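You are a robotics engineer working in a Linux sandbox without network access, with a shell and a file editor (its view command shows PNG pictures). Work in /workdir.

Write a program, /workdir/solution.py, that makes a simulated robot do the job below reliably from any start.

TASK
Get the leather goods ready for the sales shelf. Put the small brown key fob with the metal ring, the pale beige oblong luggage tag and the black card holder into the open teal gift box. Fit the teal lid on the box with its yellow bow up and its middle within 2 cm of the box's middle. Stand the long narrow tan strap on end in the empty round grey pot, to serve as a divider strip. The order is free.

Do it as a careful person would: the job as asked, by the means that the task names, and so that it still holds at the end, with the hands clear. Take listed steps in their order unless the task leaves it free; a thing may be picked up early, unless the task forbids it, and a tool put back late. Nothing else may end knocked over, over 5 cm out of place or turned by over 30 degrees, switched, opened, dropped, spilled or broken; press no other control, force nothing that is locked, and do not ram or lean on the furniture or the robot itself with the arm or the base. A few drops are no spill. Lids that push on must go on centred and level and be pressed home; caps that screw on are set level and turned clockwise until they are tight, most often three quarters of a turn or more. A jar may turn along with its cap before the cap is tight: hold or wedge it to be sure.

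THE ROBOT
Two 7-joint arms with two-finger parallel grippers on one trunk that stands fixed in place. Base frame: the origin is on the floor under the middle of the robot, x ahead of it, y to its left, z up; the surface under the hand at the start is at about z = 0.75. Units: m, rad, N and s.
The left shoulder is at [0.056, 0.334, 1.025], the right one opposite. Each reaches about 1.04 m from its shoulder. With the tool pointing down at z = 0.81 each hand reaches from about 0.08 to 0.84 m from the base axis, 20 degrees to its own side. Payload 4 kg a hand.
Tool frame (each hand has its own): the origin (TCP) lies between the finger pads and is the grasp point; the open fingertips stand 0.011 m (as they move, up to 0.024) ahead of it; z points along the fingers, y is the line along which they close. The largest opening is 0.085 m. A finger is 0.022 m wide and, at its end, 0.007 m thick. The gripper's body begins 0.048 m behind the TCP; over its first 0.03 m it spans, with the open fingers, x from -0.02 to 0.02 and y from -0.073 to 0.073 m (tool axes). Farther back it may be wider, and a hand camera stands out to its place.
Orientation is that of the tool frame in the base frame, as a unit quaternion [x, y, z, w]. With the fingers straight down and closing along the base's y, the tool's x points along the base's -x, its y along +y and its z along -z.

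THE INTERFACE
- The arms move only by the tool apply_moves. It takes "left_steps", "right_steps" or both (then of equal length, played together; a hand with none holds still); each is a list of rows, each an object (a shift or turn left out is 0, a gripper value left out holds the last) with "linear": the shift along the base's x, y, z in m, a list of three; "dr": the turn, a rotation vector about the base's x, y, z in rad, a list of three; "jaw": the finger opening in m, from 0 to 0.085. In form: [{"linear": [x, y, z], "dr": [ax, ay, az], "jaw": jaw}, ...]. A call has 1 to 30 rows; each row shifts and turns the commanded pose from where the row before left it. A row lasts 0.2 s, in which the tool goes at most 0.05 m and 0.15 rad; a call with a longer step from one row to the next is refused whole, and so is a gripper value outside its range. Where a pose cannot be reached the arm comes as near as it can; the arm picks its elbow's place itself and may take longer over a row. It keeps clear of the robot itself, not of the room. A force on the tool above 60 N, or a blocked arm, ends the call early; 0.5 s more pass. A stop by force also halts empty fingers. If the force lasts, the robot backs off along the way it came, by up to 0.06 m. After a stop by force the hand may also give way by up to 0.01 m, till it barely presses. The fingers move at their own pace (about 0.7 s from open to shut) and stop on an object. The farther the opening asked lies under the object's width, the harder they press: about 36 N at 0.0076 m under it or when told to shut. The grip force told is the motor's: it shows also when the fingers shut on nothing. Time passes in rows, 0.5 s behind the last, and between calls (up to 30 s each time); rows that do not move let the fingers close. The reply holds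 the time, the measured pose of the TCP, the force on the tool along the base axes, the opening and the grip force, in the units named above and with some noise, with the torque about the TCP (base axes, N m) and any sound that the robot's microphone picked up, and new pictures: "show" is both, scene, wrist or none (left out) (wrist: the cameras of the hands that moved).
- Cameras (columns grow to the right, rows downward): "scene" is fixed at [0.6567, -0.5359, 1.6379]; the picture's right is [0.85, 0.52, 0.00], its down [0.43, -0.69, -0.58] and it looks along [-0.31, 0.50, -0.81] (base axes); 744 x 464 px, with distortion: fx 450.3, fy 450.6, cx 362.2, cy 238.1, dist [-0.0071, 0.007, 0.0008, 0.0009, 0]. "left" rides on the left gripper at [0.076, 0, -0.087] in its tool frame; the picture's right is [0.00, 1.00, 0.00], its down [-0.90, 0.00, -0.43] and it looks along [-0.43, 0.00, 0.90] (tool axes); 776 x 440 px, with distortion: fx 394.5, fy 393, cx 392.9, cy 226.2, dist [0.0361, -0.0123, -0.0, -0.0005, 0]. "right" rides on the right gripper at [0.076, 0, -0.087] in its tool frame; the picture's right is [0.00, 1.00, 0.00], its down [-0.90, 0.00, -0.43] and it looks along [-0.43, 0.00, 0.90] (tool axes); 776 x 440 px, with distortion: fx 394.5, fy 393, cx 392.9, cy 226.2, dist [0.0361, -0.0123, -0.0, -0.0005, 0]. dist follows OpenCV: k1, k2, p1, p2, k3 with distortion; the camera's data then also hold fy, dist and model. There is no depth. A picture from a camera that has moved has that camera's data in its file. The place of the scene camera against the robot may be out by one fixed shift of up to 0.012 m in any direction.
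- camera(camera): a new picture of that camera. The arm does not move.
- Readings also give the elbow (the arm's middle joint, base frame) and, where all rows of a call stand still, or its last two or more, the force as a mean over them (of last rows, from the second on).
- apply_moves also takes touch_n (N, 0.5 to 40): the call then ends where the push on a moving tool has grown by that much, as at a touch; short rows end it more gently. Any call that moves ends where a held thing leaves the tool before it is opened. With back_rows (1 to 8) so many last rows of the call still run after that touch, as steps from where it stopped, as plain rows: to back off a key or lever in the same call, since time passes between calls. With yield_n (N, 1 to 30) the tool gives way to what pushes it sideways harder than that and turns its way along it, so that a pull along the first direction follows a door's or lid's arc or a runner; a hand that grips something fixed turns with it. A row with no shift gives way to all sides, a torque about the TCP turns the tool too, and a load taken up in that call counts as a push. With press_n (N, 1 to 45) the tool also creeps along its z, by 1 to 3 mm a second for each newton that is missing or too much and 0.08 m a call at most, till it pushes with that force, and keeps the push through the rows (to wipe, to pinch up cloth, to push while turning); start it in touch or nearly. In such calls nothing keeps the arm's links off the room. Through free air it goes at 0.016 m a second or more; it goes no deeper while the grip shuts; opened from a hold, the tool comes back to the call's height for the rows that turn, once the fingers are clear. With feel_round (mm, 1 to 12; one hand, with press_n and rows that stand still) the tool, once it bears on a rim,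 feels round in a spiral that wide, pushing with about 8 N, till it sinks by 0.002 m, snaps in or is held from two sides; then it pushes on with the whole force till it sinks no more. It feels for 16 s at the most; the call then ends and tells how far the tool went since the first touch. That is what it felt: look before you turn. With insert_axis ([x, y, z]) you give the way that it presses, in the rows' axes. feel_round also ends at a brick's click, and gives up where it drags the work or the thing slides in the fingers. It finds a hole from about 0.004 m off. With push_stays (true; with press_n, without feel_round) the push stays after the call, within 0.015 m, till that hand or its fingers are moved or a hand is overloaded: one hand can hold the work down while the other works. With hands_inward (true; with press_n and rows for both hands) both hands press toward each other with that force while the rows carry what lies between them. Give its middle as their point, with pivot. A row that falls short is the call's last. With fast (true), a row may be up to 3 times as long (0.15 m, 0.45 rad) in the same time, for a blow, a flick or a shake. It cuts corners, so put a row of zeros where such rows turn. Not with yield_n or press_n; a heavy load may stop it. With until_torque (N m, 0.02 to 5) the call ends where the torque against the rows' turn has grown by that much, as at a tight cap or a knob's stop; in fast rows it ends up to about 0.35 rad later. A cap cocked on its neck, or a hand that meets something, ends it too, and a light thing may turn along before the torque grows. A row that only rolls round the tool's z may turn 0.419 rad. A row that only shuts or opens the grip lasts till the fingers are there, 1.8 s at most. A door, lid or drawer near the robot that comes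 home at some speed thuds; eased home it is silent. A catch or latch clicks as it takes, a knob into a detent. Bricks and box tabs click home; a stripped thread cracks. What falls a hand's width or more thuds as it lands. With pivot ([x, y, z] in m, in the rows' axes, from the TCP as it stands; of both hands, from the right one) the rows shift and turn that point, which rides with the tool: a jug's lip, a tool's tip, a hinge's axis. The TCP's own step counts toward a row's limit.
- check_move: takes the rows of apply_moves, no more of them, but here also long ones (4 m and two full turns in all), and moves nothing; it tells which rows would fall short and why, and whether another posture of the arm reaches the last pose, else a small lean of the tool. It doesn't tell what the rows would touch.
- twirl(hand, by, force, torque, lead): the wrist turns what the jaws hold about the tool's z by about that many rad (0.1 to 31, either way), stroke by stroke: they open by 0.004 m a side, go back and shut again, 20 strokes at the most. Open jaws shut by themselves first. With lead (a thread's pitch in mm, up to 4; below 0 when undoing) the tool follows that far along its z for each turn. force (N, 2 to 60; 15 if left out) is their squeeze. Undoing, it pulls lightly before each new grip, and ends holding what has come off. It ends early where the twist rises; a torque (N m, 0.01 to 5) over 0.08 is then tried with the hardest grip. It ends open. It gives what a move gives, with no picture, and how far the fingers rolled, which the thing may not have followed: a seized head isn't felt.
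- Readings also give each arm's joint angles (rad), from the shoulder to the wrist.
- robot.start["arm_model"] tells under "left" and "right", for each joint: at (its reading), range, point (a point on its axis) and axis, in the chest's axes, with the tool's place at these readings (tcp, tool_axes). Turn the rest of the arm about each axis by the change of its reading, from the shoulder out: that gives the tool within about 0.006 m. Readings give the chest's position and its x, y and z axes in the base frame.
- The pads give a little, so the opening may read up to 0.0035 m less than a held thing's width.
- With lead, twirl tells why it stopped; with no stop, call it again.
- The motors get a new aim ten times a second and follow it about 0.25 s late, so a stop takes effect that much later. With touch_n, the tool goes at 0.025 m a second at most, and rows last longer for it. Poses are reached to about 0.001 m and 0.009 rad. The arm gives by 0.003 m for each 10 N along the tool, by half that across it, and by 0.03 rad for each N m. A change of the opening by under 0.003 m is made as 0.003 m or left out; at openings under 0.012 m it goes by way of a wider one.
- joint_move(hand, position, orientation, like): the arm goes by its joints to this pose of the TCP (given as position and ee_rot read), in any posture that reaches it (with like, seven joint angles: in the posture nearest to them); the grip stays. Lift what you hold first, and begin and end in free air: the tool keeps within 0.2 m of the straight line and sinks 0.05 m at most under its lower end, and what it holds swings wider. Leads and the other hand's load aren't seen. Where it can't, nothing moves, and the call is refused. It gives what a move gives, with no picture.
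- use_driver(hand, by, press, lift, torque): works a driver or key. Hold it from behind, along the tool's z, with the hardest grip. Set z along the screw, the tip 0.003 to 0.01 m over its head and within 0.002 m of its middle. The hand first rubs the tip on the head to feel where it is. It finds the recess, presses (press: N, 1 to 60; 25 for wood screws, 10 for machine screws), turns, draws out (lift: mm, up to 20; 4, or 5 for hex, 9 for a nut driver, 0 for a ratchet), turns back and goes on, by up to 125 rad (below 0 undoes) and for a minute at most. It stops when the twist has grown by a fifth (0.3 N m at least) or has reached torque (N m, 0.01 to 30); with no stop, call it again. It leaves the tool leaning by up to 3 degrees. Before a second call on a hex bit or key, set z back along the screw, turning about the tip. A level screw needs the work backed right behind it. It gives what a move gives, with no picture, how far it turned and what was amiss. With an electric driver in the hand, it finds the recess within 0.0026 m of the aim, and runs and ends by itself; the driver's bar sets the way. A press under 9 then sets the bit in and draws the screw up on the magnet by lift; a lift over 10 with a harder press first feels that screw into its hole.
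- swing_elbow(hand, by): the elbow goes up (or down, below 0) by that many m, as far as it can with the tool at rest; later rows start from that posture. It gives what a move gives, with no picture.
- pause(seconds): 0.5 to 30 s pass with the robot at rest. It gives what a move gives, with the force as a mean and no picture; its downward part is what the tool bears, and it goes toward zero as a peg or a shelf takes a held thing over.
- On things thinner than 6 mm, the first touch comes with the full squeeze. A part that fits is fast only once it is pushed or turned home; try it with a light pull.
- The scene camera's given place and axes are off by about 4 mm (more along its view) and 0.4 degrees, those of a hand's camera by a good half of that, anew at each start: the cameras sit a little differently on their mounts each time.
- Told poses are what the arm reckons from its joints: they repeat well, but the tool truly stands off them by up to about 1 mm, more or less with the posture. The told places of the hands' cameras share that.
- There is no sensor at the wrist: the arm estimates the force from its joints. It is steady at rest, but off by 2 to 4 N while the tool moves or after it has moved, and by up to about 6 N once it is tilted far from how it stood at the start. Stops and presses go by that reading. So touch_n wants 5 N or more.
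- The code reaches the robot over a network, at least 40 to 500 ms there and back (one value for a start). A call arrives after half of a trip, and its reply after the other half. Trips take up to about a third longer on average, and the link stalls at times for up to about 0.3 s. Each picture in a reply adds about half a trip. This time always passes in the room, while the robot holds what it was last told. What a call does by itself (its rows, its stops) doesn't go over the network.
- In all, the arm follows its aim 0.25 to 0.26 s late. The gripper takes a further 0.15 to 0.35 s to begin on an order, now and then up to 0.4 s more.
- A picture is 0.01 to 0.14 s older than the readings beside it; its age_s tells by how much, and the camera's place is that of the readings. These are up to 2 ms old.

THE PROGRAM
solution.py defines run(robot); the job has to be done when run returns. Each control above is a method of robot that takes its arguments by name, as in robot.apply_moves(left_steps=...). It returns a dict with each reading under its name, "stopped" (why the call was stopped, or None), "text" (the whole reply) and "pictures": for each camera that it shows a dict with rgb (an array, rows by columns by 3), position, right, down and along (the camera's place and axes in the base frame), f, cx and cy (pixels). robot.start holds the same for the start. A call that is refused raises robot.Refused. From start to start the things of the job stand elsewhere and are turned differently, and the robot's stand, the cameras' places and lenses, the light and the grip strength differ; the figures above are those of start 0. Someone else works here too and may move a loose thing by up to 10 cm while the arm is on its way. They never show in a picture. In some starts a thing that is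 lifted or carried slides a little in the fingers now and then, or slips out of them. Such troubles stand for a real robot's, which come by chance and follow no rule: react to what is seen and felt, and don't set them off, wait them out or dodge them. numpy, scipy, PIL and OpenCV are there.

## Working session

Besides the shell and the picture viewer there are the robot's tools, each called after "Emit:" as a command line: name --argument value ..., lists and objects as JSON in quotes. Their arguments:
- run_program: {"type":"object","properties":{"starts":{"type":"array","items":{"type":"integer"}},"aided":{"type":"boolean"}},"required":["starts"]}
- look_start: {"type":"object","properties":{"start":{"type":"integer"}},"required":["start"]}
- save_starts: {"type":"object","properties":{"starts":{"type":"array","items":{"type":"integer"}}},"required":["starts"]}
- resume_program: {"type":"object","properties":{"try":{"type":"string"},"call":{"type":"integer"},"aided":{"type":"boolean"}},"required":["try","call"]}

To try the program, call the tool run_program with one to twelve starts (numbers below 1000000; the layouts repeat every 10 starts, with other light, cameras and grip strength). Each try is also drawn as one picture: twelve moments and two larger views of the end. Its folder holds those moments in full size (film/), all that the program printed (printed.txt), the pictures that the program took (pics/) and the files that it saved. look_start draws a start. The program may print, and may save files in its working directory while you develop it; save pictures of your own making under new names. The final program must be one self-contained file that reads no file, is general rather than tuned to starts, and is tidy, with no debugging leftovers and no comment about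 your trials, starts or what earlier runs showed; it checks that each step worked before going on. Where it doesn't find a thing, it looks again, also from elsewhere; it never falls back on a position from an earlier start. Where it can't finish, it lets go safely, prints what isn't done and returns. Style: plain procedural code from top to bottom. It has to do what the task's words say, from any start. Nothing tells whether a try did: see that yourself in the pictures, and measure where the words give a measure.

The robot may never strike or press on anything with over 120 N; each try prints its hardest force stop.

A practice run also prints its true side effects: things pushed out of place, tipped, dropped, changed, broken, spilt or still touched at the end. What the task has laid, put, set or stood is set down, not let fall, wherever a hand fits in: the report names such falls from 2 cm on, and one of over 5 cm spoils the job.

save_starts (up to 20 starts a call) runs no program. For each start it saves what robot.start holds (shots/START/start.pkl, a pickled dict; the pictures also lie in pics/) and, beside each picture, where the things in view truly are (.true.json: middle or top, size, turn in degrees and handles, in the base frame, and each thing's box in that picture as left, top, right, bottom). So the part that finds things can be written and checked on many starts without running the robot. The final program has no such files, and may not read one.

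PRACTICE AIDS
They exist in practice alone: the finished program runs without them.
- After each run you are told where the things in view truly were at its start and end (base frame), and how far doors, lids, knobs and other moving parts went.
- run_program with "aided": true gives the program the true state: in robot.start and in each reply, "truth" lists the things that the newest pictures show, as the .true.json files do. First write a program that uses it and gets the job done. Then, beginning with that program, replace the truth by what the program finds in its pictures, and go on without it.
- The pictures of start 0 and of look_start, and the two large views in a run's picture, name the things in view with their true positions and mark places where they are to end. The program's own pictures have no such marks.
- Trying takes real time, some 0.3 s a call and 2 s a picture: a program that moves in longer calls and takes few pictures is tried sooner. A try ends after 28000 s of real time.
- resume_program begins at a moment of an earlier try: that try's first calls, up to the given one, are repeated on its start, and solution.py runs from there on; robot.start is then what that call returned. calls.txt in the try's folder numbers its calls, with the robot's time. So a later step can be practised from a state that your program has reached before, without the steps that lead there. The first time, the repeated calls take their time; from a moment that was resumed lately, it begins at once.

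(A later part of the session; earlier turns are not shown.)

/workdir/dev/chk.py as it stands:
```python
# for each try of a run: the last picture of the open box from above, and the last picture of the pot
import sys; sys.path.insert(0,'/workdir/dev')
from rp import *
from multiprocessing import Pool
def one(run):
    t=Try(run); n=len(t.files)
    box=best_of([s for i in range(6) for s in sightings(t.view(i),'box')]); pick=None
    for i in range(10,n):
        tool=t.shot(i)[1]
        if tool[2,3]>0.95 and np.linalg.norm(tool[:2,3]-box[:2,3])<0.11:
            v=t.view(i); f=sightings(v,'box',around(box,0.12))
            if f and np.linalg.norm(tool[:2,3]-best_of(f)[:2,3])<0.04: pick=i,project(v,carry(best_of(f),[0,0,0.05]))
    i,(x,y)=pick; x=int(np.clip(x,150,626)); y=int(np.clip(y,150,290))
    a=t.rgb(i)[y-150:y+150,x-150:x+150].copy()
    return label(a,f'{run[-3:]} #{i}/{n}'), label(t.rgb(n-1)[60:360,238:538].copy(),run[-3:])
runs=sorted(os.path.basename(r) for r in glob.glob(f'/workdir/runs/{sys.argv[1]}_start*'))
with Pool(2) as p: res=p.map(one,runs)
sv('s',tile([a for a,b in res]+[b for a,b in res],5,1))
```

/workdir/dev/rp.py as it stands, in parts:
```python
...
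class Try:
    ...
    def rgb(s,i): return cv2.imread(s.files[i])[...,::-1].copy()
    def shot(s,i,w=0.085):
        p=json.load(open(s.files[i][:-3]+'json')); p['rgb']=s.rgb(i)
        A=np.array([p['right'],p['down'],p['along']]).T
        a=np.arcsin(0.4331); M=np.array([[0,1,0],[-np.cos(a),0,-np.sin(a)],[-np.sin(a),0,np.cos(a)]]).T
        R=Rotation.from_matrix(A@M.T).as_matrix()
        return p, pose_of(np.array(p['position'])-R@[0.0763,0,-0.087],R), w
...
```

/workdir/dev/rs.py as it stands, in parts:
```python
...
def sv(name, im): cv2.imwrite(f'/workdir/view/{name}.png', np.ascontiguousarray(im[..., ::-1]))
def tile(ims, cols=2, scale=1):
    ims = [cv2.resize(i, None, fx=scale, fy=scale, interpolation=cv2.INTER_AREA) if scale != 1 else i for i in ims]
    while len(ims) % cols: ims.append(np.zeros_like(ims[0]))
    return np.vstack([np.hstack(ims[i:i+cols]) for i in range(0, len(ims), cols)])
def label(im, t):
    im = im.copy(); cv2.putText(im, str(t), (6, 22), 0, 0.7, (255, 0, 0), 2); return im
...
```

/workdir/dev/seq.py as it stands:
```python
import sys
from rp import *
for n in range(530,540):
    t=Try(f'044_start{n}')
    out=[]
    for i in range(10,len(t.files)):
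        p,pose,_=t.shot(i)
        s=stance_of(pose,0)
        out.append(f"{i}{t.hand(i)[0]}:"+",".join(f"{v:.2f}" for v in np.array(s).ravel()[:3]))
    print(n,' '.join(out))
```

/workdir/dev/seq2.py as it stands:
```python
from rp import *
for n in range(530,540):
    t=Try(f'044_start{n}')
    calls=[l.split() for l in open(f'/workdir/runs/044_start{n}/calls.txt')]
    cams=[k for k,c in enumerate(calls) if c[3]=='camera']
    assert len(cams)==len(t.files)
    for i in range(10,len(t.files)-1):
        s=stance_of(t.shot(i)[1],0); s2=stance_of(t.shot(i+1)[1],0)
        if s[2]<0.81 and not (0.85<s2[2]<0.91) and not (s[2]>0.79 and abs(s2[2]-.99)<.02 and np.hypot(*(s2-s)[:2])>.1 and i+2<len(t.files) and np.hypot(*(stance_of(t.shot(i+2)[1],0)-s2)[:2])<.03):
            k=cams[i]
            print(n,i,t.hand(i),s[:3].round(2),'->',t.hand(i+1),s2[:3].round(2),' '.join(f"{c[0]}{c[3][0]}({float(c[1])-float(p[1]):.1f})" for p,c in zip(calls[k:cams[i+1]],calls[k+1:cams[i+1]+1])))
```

```bash
cd /workdir; python dev/chk.py 047; cp view/s.png view/chk47.png; cd dev; sed -i 's/range(530,540)/range(540,550)/; s/044_/047_/g' seq2.py seq.py; python seq2.py; python seq.py
```

```text
540 11 left [0.47 0.37 0.77] -> left [0.46 0.33 0.99] 38a(1.2) 39a(2.3) 40c(0.7) 41a(2.4) 42a(2.0) 43a(2.4) 44a(2.8) 45c(0.2) 46a(3.0) 47p(1.2) 48c(0.3)
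540 13 left [0.46 0.35 0.77] -> left [0.48 0.11 0.99] 56a(1.2) 57a(1.8) 58c(0.7) 59a(4.1) 60a(1.8) 61a(1.5) 62a(1.7) 63p(1.3) 64c(0.3)
541 12 left [0.38 0.4  0.77] -> left [0.39 0.4  0.99] 50a(1.0) 51a(1.9) 52c(0.6) 53a(1.6) 54a(2.1) 55a(1.5) 56a(3.9) 57c(0.1) 58a(3.7) 59p(1.2) 60c(0.2)
541 19 right [ 0.55 -0.3   0.77] -> left [ 0.4  -0.03  0.99] 107a(1.0) 108a(1.8) 109c(0.5) 110a(4.0) 111a(1.7) 112a(1.5) 113a(2.9) 114c(0.2) 115a(3.6) 116p(1.2) 117c(0.1)
541 22 left [ 0.4  -0.1   0.76] -> left [0.52 0.08 0.99] 130a(1.0) 131a(1.9) 132c(0.4) 133a(3.1) 134a(1.7) 135a(1.6) 136a(1.6) 137p(1.1) 138c(0.2)
541 28 left [0.37 0.1  0.77] -> left [0.52 0.08 0.99] 169a(1.0) 170a(1.9) 171c(0.4) 172a(4.1) 173a(1.7) 174a(1.5) 175a(1.5) 176p(1.2) 177c(0.1)
542 15 left [ 0.43 -0.14  0.76] -> left [0.59 0.1  0.99] 67a(0.9) 68a(1.7) 69c(0.4) 70a(3.2) 71a(1.8) 72a(1.3) 73a(1.5) 74p(1.1) 75c(0.0)
542 21 left [0.46 0.18 0.77] -> left [0.59 0.1  0.99] 106a(0.8) 107a(2.1) 108c(0.3) 109a(3.0) 110a(1.8) 111a(1.1) 112a(1.5) 113p(1.0) 114c(0.1)
542 36 right [ 0.61 -0.14  0.8 ] -> left [ 0.56 -0.1   0.99] 203a(0.8) 204a(1.8) 205c(0.2) 206a(2.2) 207a(1.6) 208a(3.4) 209c(0.0) 210a(3.3) 211p(1.0) 212c(0.1)
543 11 left [0.42 0.27 0.77] -> left [0.42 0.27 0.99] 40a(2.2) 41a(1.6) 42c(0.1) 43a(5.6) 44p(1.0) 45c(0.1)
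544 11 left [0.35 0.18 0.77] -> left [0.35 0.18 0.99] 39a(2.5) 40a(2.1) 41c(0.2) 42a(4.0) 43p(1.2) 44c(0.1)
545 16 right [ 0.42 -0.39  0.77] -> right [ 0.42 -0.39  0.99] 79a(2.5) 80a(1.6) 81c(0.1) 82a(5.0) 83p(1.1) 84c(0.1)
545 32 left [0.39 0.2  0.77] -> right [ 0.54 -0.37  0.99] 186a(0.9) 187a(1.6) 188c(0.4) 189a(3.5) 190a(4.8) 191a(2.6) 192a(1.4) 193a(2.3) 194a(6.4) 195a(2.0) 196p(1.1) 197c(0.1)
546 11 left [0.38 0.16 0.77] -> left [0.54 0.1  0.99] 39a(0.9) 40a(1.6) 41c(0.5) 42a(4.5) 43a(1.8) 44a(2.2) 45a(1.4) 46p(1.1) 47c(0.2)
546 14 right [ 0.42 -0.36  0.77] -> left [ 0.38 -0.2   0.99] 60a(0.9) 61a(1.9) 62c(0.4) 63a(2.9) 64a(1.8) 65a(2.2) 66a(4.6) 67c(0.1) 68a(3.7) 69p(1.2) 70c(0.1)
546 25 right [ 0.53 -0.12  0.8 ] -> right [0.53 0.1  0.99] 137a(0.9) 138a(2.6) 139c(0.2) 140a(3.4) 141p(1.1) 142c(0.1)
546 33 right [ 0.41 -0.11  0.77] -> right [ 0.71 -0.24  0.99] 196a(0.9) 197a(1.7) 198c(1.9) 199a(3.7) 200a(1.6) 201a(1.6) 202a(1.9) 203p(1.2) 204c(0.1)
547 11 left [0.42 0.38 0.77] -> left [0.43 0.12 0.99] 39a(1.0) 40a(2.4) 41c(0.6) 42a(3.4) 43a(1.7) 44a(1.5) 45a(5.7) 46c(0.2) 47a(2.8) 48p(1.2) 49c(0.2)
548 11 left [0.33 0.27 0.77] -> left [0.33 0.05 0.99] 40a(0.9) 41a(1.6) 42c(0.4) 43a(4.9) 44a(1.8) 45a(1.2) 46a(1.3) 47p(1.1) 48c(0.1)
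548 27 right [ 0.37 -0.16  0.77] -> right [ 0.6  -0.22  0.99] 147a(2.2) 148a(4.1) 149p(1.1) 150c(0.1)
548 32 right [ 0.35 -0.16  0.77] -> right [ 0.6  -0.22  0.99] 172a(0.9) 173a(1.6) 174c(4.6) 175a(2.5) 176a(1.6) 177a(2.0) 178a(2.6) 179p(1.1) 180c(0.1)
548 35 right [ 0.44 -0.25  0.77] -> right [ 0.63 -0.18  0.99] 192a(0.9) 193a(1.8) 194c(2.6) 195a(2.2) 196a(1.6) 197a(2.2) 198a(3.8) 199p(1.1) 200c(0.1)
549 15 right [ 0.39 -0.37  0.77] -> left [ 0.44 -0.2   0.99] 67a(1.0) 68a(1.8) 69c(0.5) 70a(2.8) 71a(4.9) 72a(2.4) 73a(1.7) 74a(2.4) 75a(4.9) 76c(0.2) 77a(3.7) 78p(1.1) 79c(0.2)
540 10l:0.47,0.37,0.99 11l:0.47,0.37,0.77 12l:0.46,0.33,0.99 13l:0.46,0.35,0.77 14l:0.48,0.11,0.99 15l:0.46,0.17,0.99 16l:0.48,0.11,0.99 17l:0.44,0.23,0.99 18l:0.44,0.26,0.99 19l:0.44,0.26,0.77 20l:0.48,0.11,0.88 21l:0.48,0.11,0.99 22l:0.44,-0.12,0.99 23l:0.45,-0.13,0.76 24l:0.48,0.11,0.88 25l:0.48,0.11,0.99 26l:0.57,0.25,0.99 27l:0.57,0.25,0.77 28l:0.48,0.11,0.89 29l:0.48,0.11,0.99 30r:0.64,-0.11,0.99 31r:0.64,-0.11,0.80 32r:0.48,0.10,0.98 33r:0.48,0.11,0.99 34r:0.49,-0.35,0.99 35r:0.50,-0.00,0.99 36r:0.49,-0.35,0.99 37r:0.50,-0.02,0.99 38r:0.55,-0.02,0.77 39r:0.49,-0.35,0.87 40r:0.49,-0.35,0.87 41r:0.54,-0.33,0.99
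541 10l:0.35,0.37,0.99 11l:0.39,0.40,0.99 12l:0.38,0.40,0.77 13l:0.39,0.40,0.99 14l:0.39,0.40,0.77 15l:0.52,0.07,0.88 16l:0.52,0.07,0.99 17r:0.50,-0.26,0.99 18r:0.55,-0.31,0.99 19r:0.55,-0.30,0.77 20l:0.40,-0.03,0.99 21l:0.40,-0.10,0.99 22l:0.40,-0.10,0.76 23l:0.52,0.08,0.99 24l:0.46,0.07,0.99 25l:0.52,0.08,0.99 26l:0.40,0.07,0.99 27l:0.36,0.11,0.99 28l:0.37,0.10,0.77 29l:0.52,0.08,0.99 30l:0.38,0.28,0.99 31l:0.38,0.28,0.77 32l:0.52,0.08,0.89 33l:0.52,0.08,0.99 34r:0.55,-0.13,0.99 35r:0.55,-0.13,0.80 36r:0.52,0.06,0.99 37r:0.52,0.08,0.99 38r:0.44,-0.33,0.99 39r:0.38,-0.01,0.99 40r:0.34,-0.03,0.77 41r:0.44,-0.33,0.87 42r:0.44,-0.33,0.87 43r:0.48,-0.31,0.99 44r:0.44,-0.28,0.99
542 10l:0.51,0.24,0.99 11l:0.51,0.24,0.77 12l:0.59,0.10,0.89 13l:0.59,0.10,0.99 14l:0.43,-0.14,0.99 15l:0.43,-0.14,0.76 16l:0.59,0.10,0.99 17l:0.53,0.10,0.99 18l:0.59,0.10,0.99 19l:0.49,0.10,0.99 20l:0.45,0.19,0.99 21l:0.46,0.18,0.77 22l:0.59,0.10,0.99 23l:0.57,0.10,0.99 24l:0.50,0.10,0.99 25l:0.59,0.10,0.99 26l:0.46,0.11,0.99 27l:0.43,0.18,0.99 28l:0.44,0.17,0.76 29l:0.59,0.10,0.88 30l:0.59,0.10,0.99 31l:0.37,0.36,0.99 32l:0.37,0.35,0.77 33l:0.59,0.10,0.89 34l:0.59,0.10,0.99 35r:0.61,-0.14,0.99 36r:0.61,-0.14,0.80 37l:0.56,-0.10,0.99 38r:0.61,-0.14,0.99 39r:0.61,-0.14,0.80 40r:0.57,0.09,0.99 41r:0.57,0.09,0.99 42r:0.46,-0.39,0.99 43r:0.40,0.03,0.99 44r:0.41,0.07,0.77 45r:0.46,-0.38,0.87 46r:0.46,-0.38,0.87 47r:0.50,-0.36,0.99
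543 10l:0.42,0.27,0.99 11l:0.42,0.27,0.77 12l:0.42,0.27,0.99 13l:0.35,0.27,0.99 14l:0.45,0.33,0.99 15l:0.45,0.33,0.77 16l:0.54,0.15,0.88 17l:0.54,0.15,0.99 18r:0.37,-0.37,0.99 19r:0.37,-0.37,0.76 20r:0.54,0.15,0.88 21r:0.53,0.14,0.99 22l:0.36,0.43,0.99 23l:0.36,0.43,0.77 24l:0.54,0.15,0.89 25l:0.54,0.15,0.99 26l:0.45,-0.07,0.99 27l:0.45,-0.07,0.80 28l:0.54,0.16,0.99 29l:0.54,0.15,0.99 30r:0.70,-0.20,0.99 31r:0.35,-0.03,0.99 32r:0.37,0.02,0.77 33r:0.70,-0.20,0.87 34r:0.70,-0.20,0.87 35r:0.70,-0.18,0.99
544 10l:0.35,0.18,0.99 11l:0.35,0.18,0.77 12l:0.35,0.18,0.99 13l:0.31,0.15,0.99 14l:0.31,0.15,0.77 15l:0.40,-0.03,0.88 16l:0.40,-0.03,0.99 17r:0.52,-0.15,0.99 18r:0.52,-0.15,0.76 19r:0.40,-0.03,0.88 20r:0.40,-0.03,0.99 21l:0.43,0.29,0.99 22l:0.43,0.29,0.77 23l:0.40,-0.03,0.89 24l:0.40,-0.03,0.99 25r:0.51,-0.31,0.99 26r:0.51,-0.31,0.80 27r:0.39,-0.03,0.99 28r:0.40,-0.03,0.99 29r:0.38,-0.28,0.99 30r:0.31,-0.16,0.99 31r:0.27,-0.15,0.77 32r:0.38,-0.28,0.87 33r:0.38,-0.28,0.87 34r:0.37,-0.27,0.88 35r:0.42,-0.25,0.99
545 10l:0.42,0.33,0.99 11l:0.42,0.33,0.77 12l:0.54,0.10,0.88 13l:0.54,0.10,0.99 14r:0.45,-0.38,0.99 15r:0.42,-0.39,0.99 16r:0.42,-0.39,0.77 17r:0.42,-0.39,0.99 18r:0.40,-0.47,0.99 19r:0.40,-0.47,0.77 20r:0.54,0.10,0.88 21r:0.54,0.10,0.99 22l:0.53,0.43,0.99 23l:0.53,0.43,0.77 24l:0.54,0.10,0.89 25l:0.54,0.10,0.99 26r:0.43,-0.22,0.99 27r:0.43,-0.22,0.80 28r:0.53,0.10,0.99 29r:0.54,0.10,0.99 30r:0.54,-0.37,0.99 31l:0.41,0.16,0.99 32l:0.39,0.20,0.77 33r:0.54,-0.37,0.99 34r:0.42,-0.12,0.99 35r:0.40,-0.08,0.77 36r:0.54,-0.36,0.87 37r:0.54,-0.36,0.87 38r:0.58,-0.35,0.99
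546 10l:0.38,0.16,0.99 11l:0.38,0.16,0.77 12l:0.54,0.10,0.99 13r:0.42,-0.36,0.99 14r:0.42,-0.36,0.77 15l:0.38,-0.20,0.99 16r:0.40,-0.26,0.99 17r:0.40,-0.26,0.77 18r:0.54,0.10,0.88 19r:0.54,0.10,0.99 20l:0.45,0.44,0.99 21l:0.45,0.44,0.77 22l:0.54,0.10,0.89 23l:0.54,0.10,0.99 24r:0.53,-0.12,0.99 25r:0.53,-0.12,0.80 26r:0.53,0.10,0.99 27r:0.53,-0.12,0.99 28r:0.53,-0.12,0.80 29r:0.53,0.10,0.99 30r:0.54,0.10,0.99 31r:0.71,-0.23,0.99 32r:0.37,-0.12,0.99 33r:0.41,-0.11,0.77 34r:0.71,-0.24,0.99 35r:0.53,-0.20,0.99 36r:0.52,-0.24,0.77 37r:0.73,-0.23,0.87 38r:0.73,-0.23,0.87 39r:0.71,-0.21,0.99
547 10l:0.42,0.38,0.99 11l:0.42,0.38,0.77 12l:0.43,0.12,0.99 13l:0.44,0.15,0.99 14l:0.45,0.15,0.77 15l:0.59,0.10,0.88 16l:0.59,0.10,0.99 17r:0.58,-0.40,0.99 18r:0.58,-0.40,0.77 19r:0.59,0.10,0.88 20r:0.57,0.09,0.99 21l:0.59,0.23,0.99 22l:0.58,0.23,0.77 23l:0.59,0.10,0.90 24l:0.59,0.10,0.99 25r:0.68,-0.24,0.99 26r:0.68,-0.24,0.80 27r:0.57,0.09,0.99 28r:0.57,0.09,0.99 29r:0.43,-0.32,0.99 30r:0.43,-0.06,0.99 31r:0.43,-0.10,0.77 32r:0.43,-0.32,0.87 33r:0.43,-0.32,0.87 34r:0.47,-0.29,0.99
548 10l:0.33,0.27,0.99 11l:0.33,0.27,0.77 12l:0.33,0.05,0.99 13r:0.48,-0.31,0.99 14r:0.49,-0.31,0.77 15r:0.33,0.05,0.88 16r:0.33,0.05,0.99 17l:0.45,0.39,0.99 18l:0.45,0.39,0.77 19l:0.33,0.05,0.89 20l:0.33,0.05,0.99 21r:0.52,-0.01,0.99 22r:0.52,-0.01,0.80 23r:0.33,0.04,0.99 24r:0.33,0.05,0.99 25r:0.60,-0.22,0.99 26r:0.32,-0.15,0.99 27r:0.37,-0.16,0.77 28r:0.60,-0.22,0.99 29r:0.32,-0.15,0.99 30r:0.60,-0.22,0.99 31r:0.39,-0.17,0.99 32r:0.35,-0.16,0.77 33r:0.60,-0.22,0.99 34r:0.41,-0.23,0.99 35r:0.44,-0.25,0.77 36r:0.63,-0.18,0.99 37r:0.59,-0.17,0.99 38r:0.55,-0.20,0.99 39r:0.60,-0.22,0.99 40r:0.47,-0.30,0.99 41r:0.60,-0.22,0.99 42r:0.44,-0.27,0.99 43r:0.43,-0.22,0.77 44r:0.60,-0.22,0.87 45r:0.60,-0.22,0.87 46r:0.63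,-0.18,0.99
549 10l:0.40,0.18,0.99 11l:0.40,0.18,0.77 12l:0.58,0.15,0.88 13l:0.59,0.15,0.99 14r:0.39,-0.37,0.99 15r:0.39,-0.37,0.77 16l:0.44,-0.20,0.99 17l:0.44,-0.20,0.76 18l:0.59,0.15,0.88 19l:0.59,0.15,0.99 20l:0.38,0.30,0.99 21l:0.38,0.30,0.77 22l:0.59,0.15,0.89 23l:0.59,0.15,0.99 24l:0.56,-0.06,0.99 25l:0.56,-0.06,0.80 26l:0.59,0.16,0.99 27l:0.59,0.15,0.99 28r:0.60,-0.30,0.99 29r:0.44,0.07,0.99 30r:0.39,0.07,0.77 31r:0.60,-0.30,0.87 32r:0.60,-0.30,0.87 33r:0.64,-0.27,0.99
```

View /workdir/view/chk47.png

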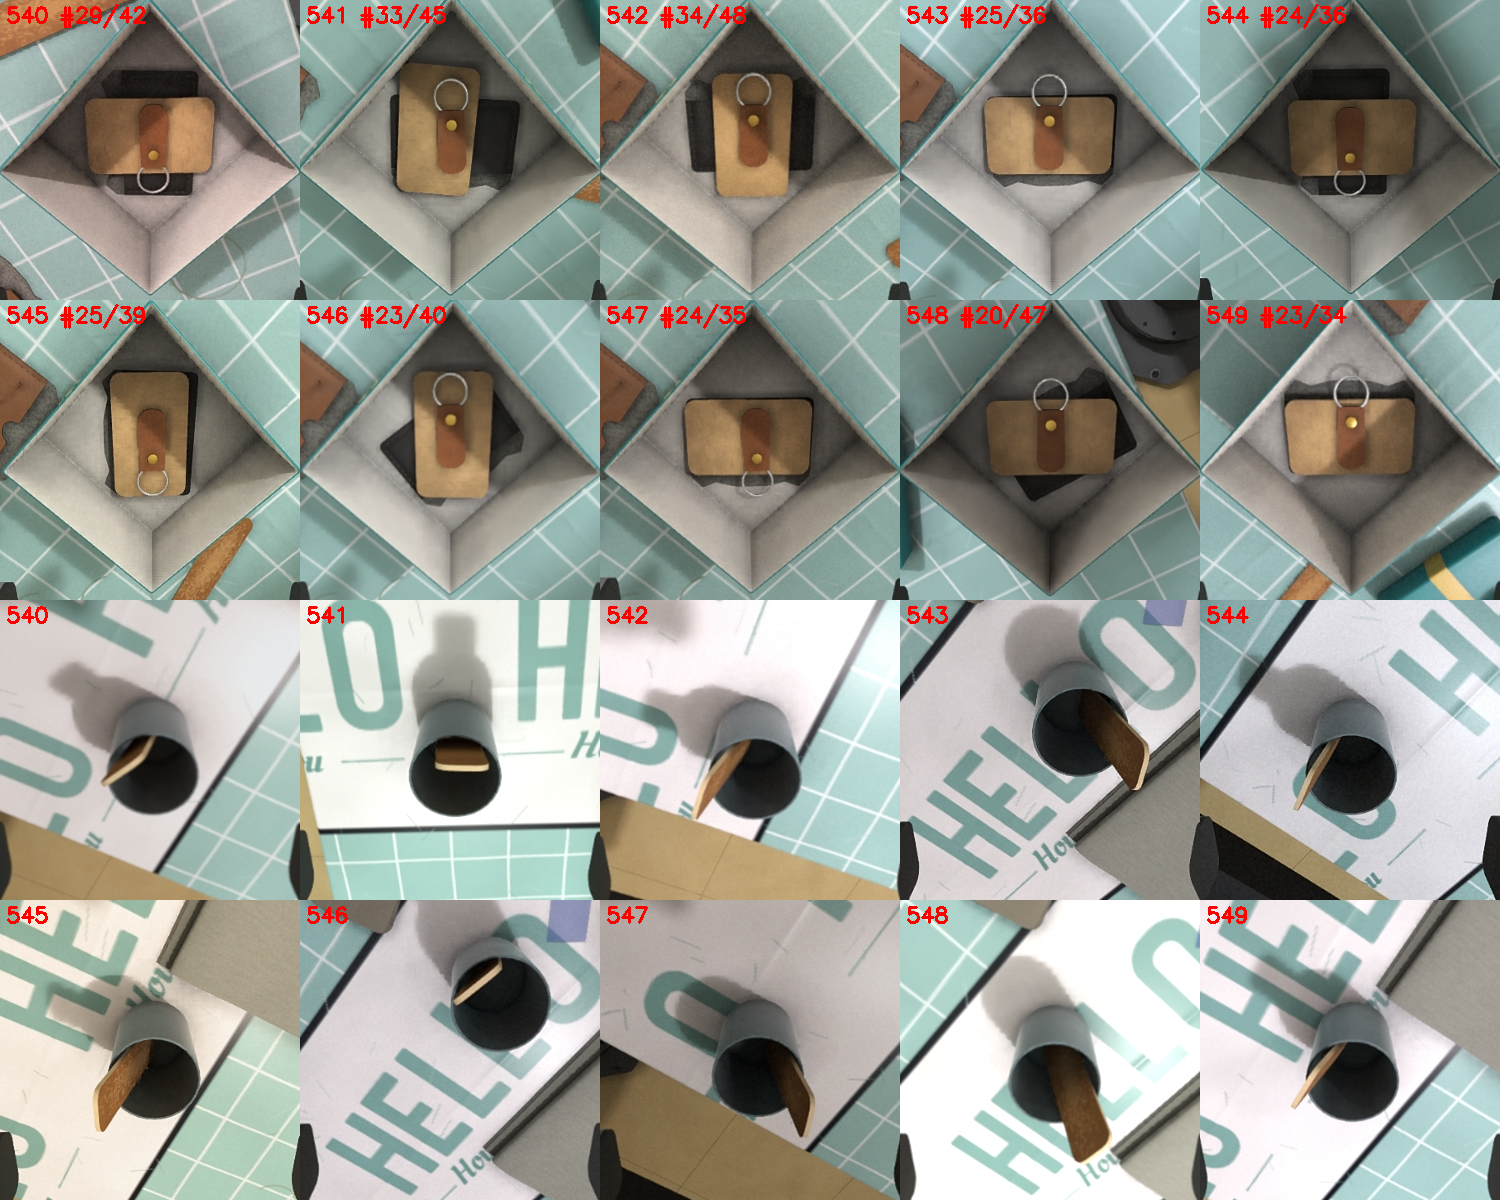

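```bash
cd /workdir/dev && ls ../runs/047_start540/film | tr '\n' ' '; python - <<'E'
from rp import *
ims=[]
for n in range(540,550):
    t=Try(f'047_start{n}')
    last=[i for i in range(len(t.files)) if 0.79<t.shot(i)[1][2,3]<0.81][-1]
    ims.append(label(t.rgb(last+2),f'{n} #{last+2}'))
for n,i in [(546,26),(546,27),(542,37),(544,33),(544,34),(548,38)]:
    ims.append(label(Try(f'047_start{n}').rgb(i),f'{n} #{i}'))
sv('s',tile(ims,4,0.5))
E
cd .. && cmp dev/sol_v12.py solution.py && cmp runs/047_start549/solution.py solution.py && echo final-is-tested; grep -n "#" solution.py | grep -v "# -----" | wc -l; grep -niE "start [0-9]|trial|debug|run 0|earlier run" solution.py
```

```text
00_0s.png 01_30s.png 02_52s.png 03_78s.png 04_106s.png 05_127s.png 06_166s.png 07_197s.png 08_247s.png 09_306s.png 10_365s.png 11_452s.png final-is-tested
28
```

View /workdir/view/s.png

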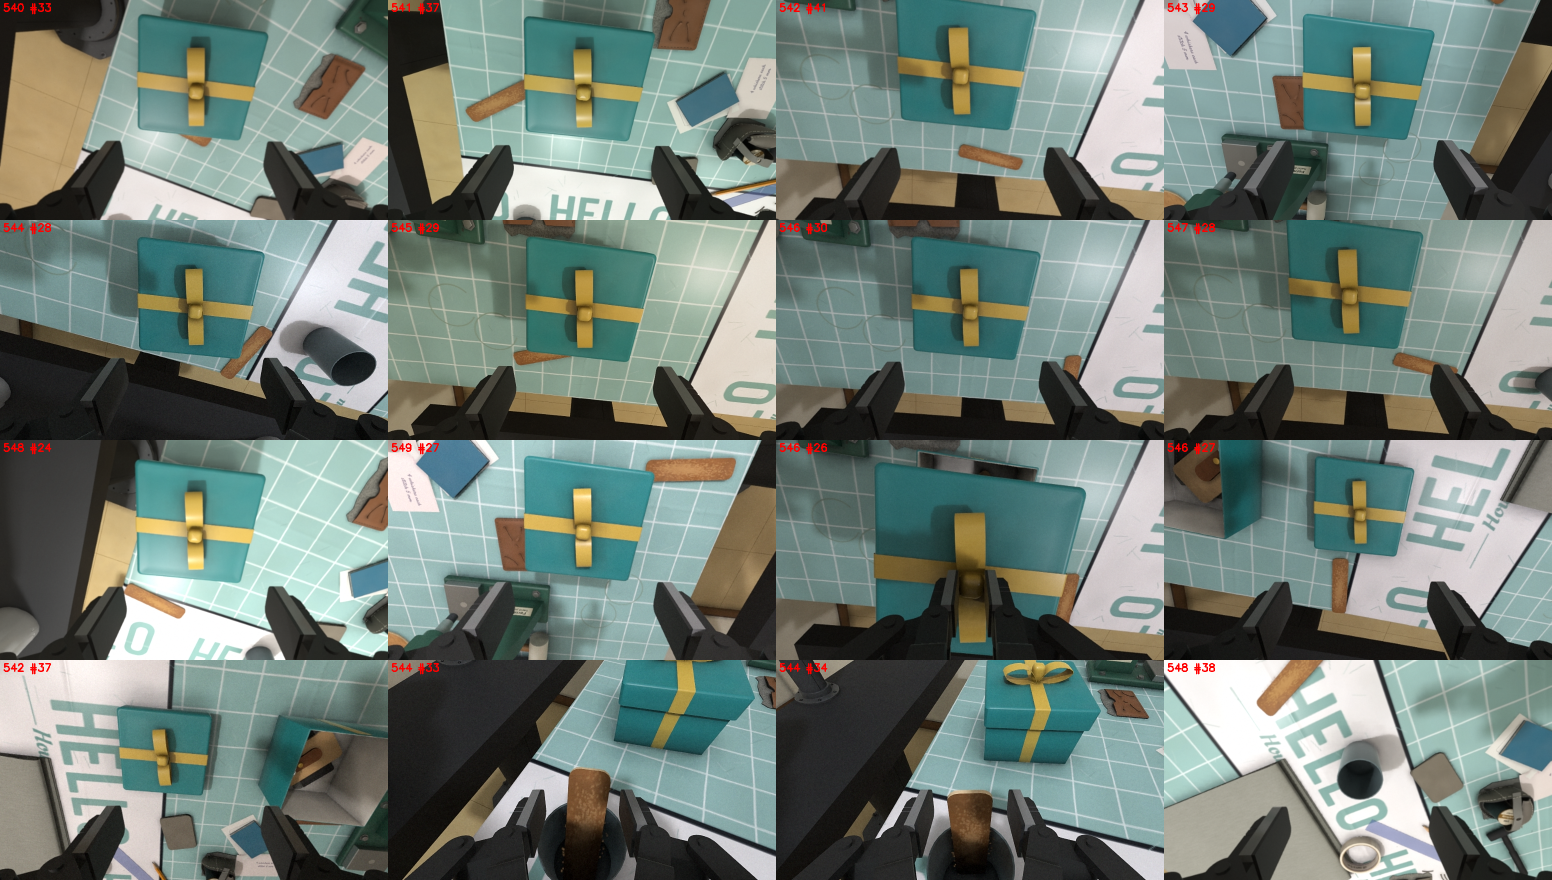

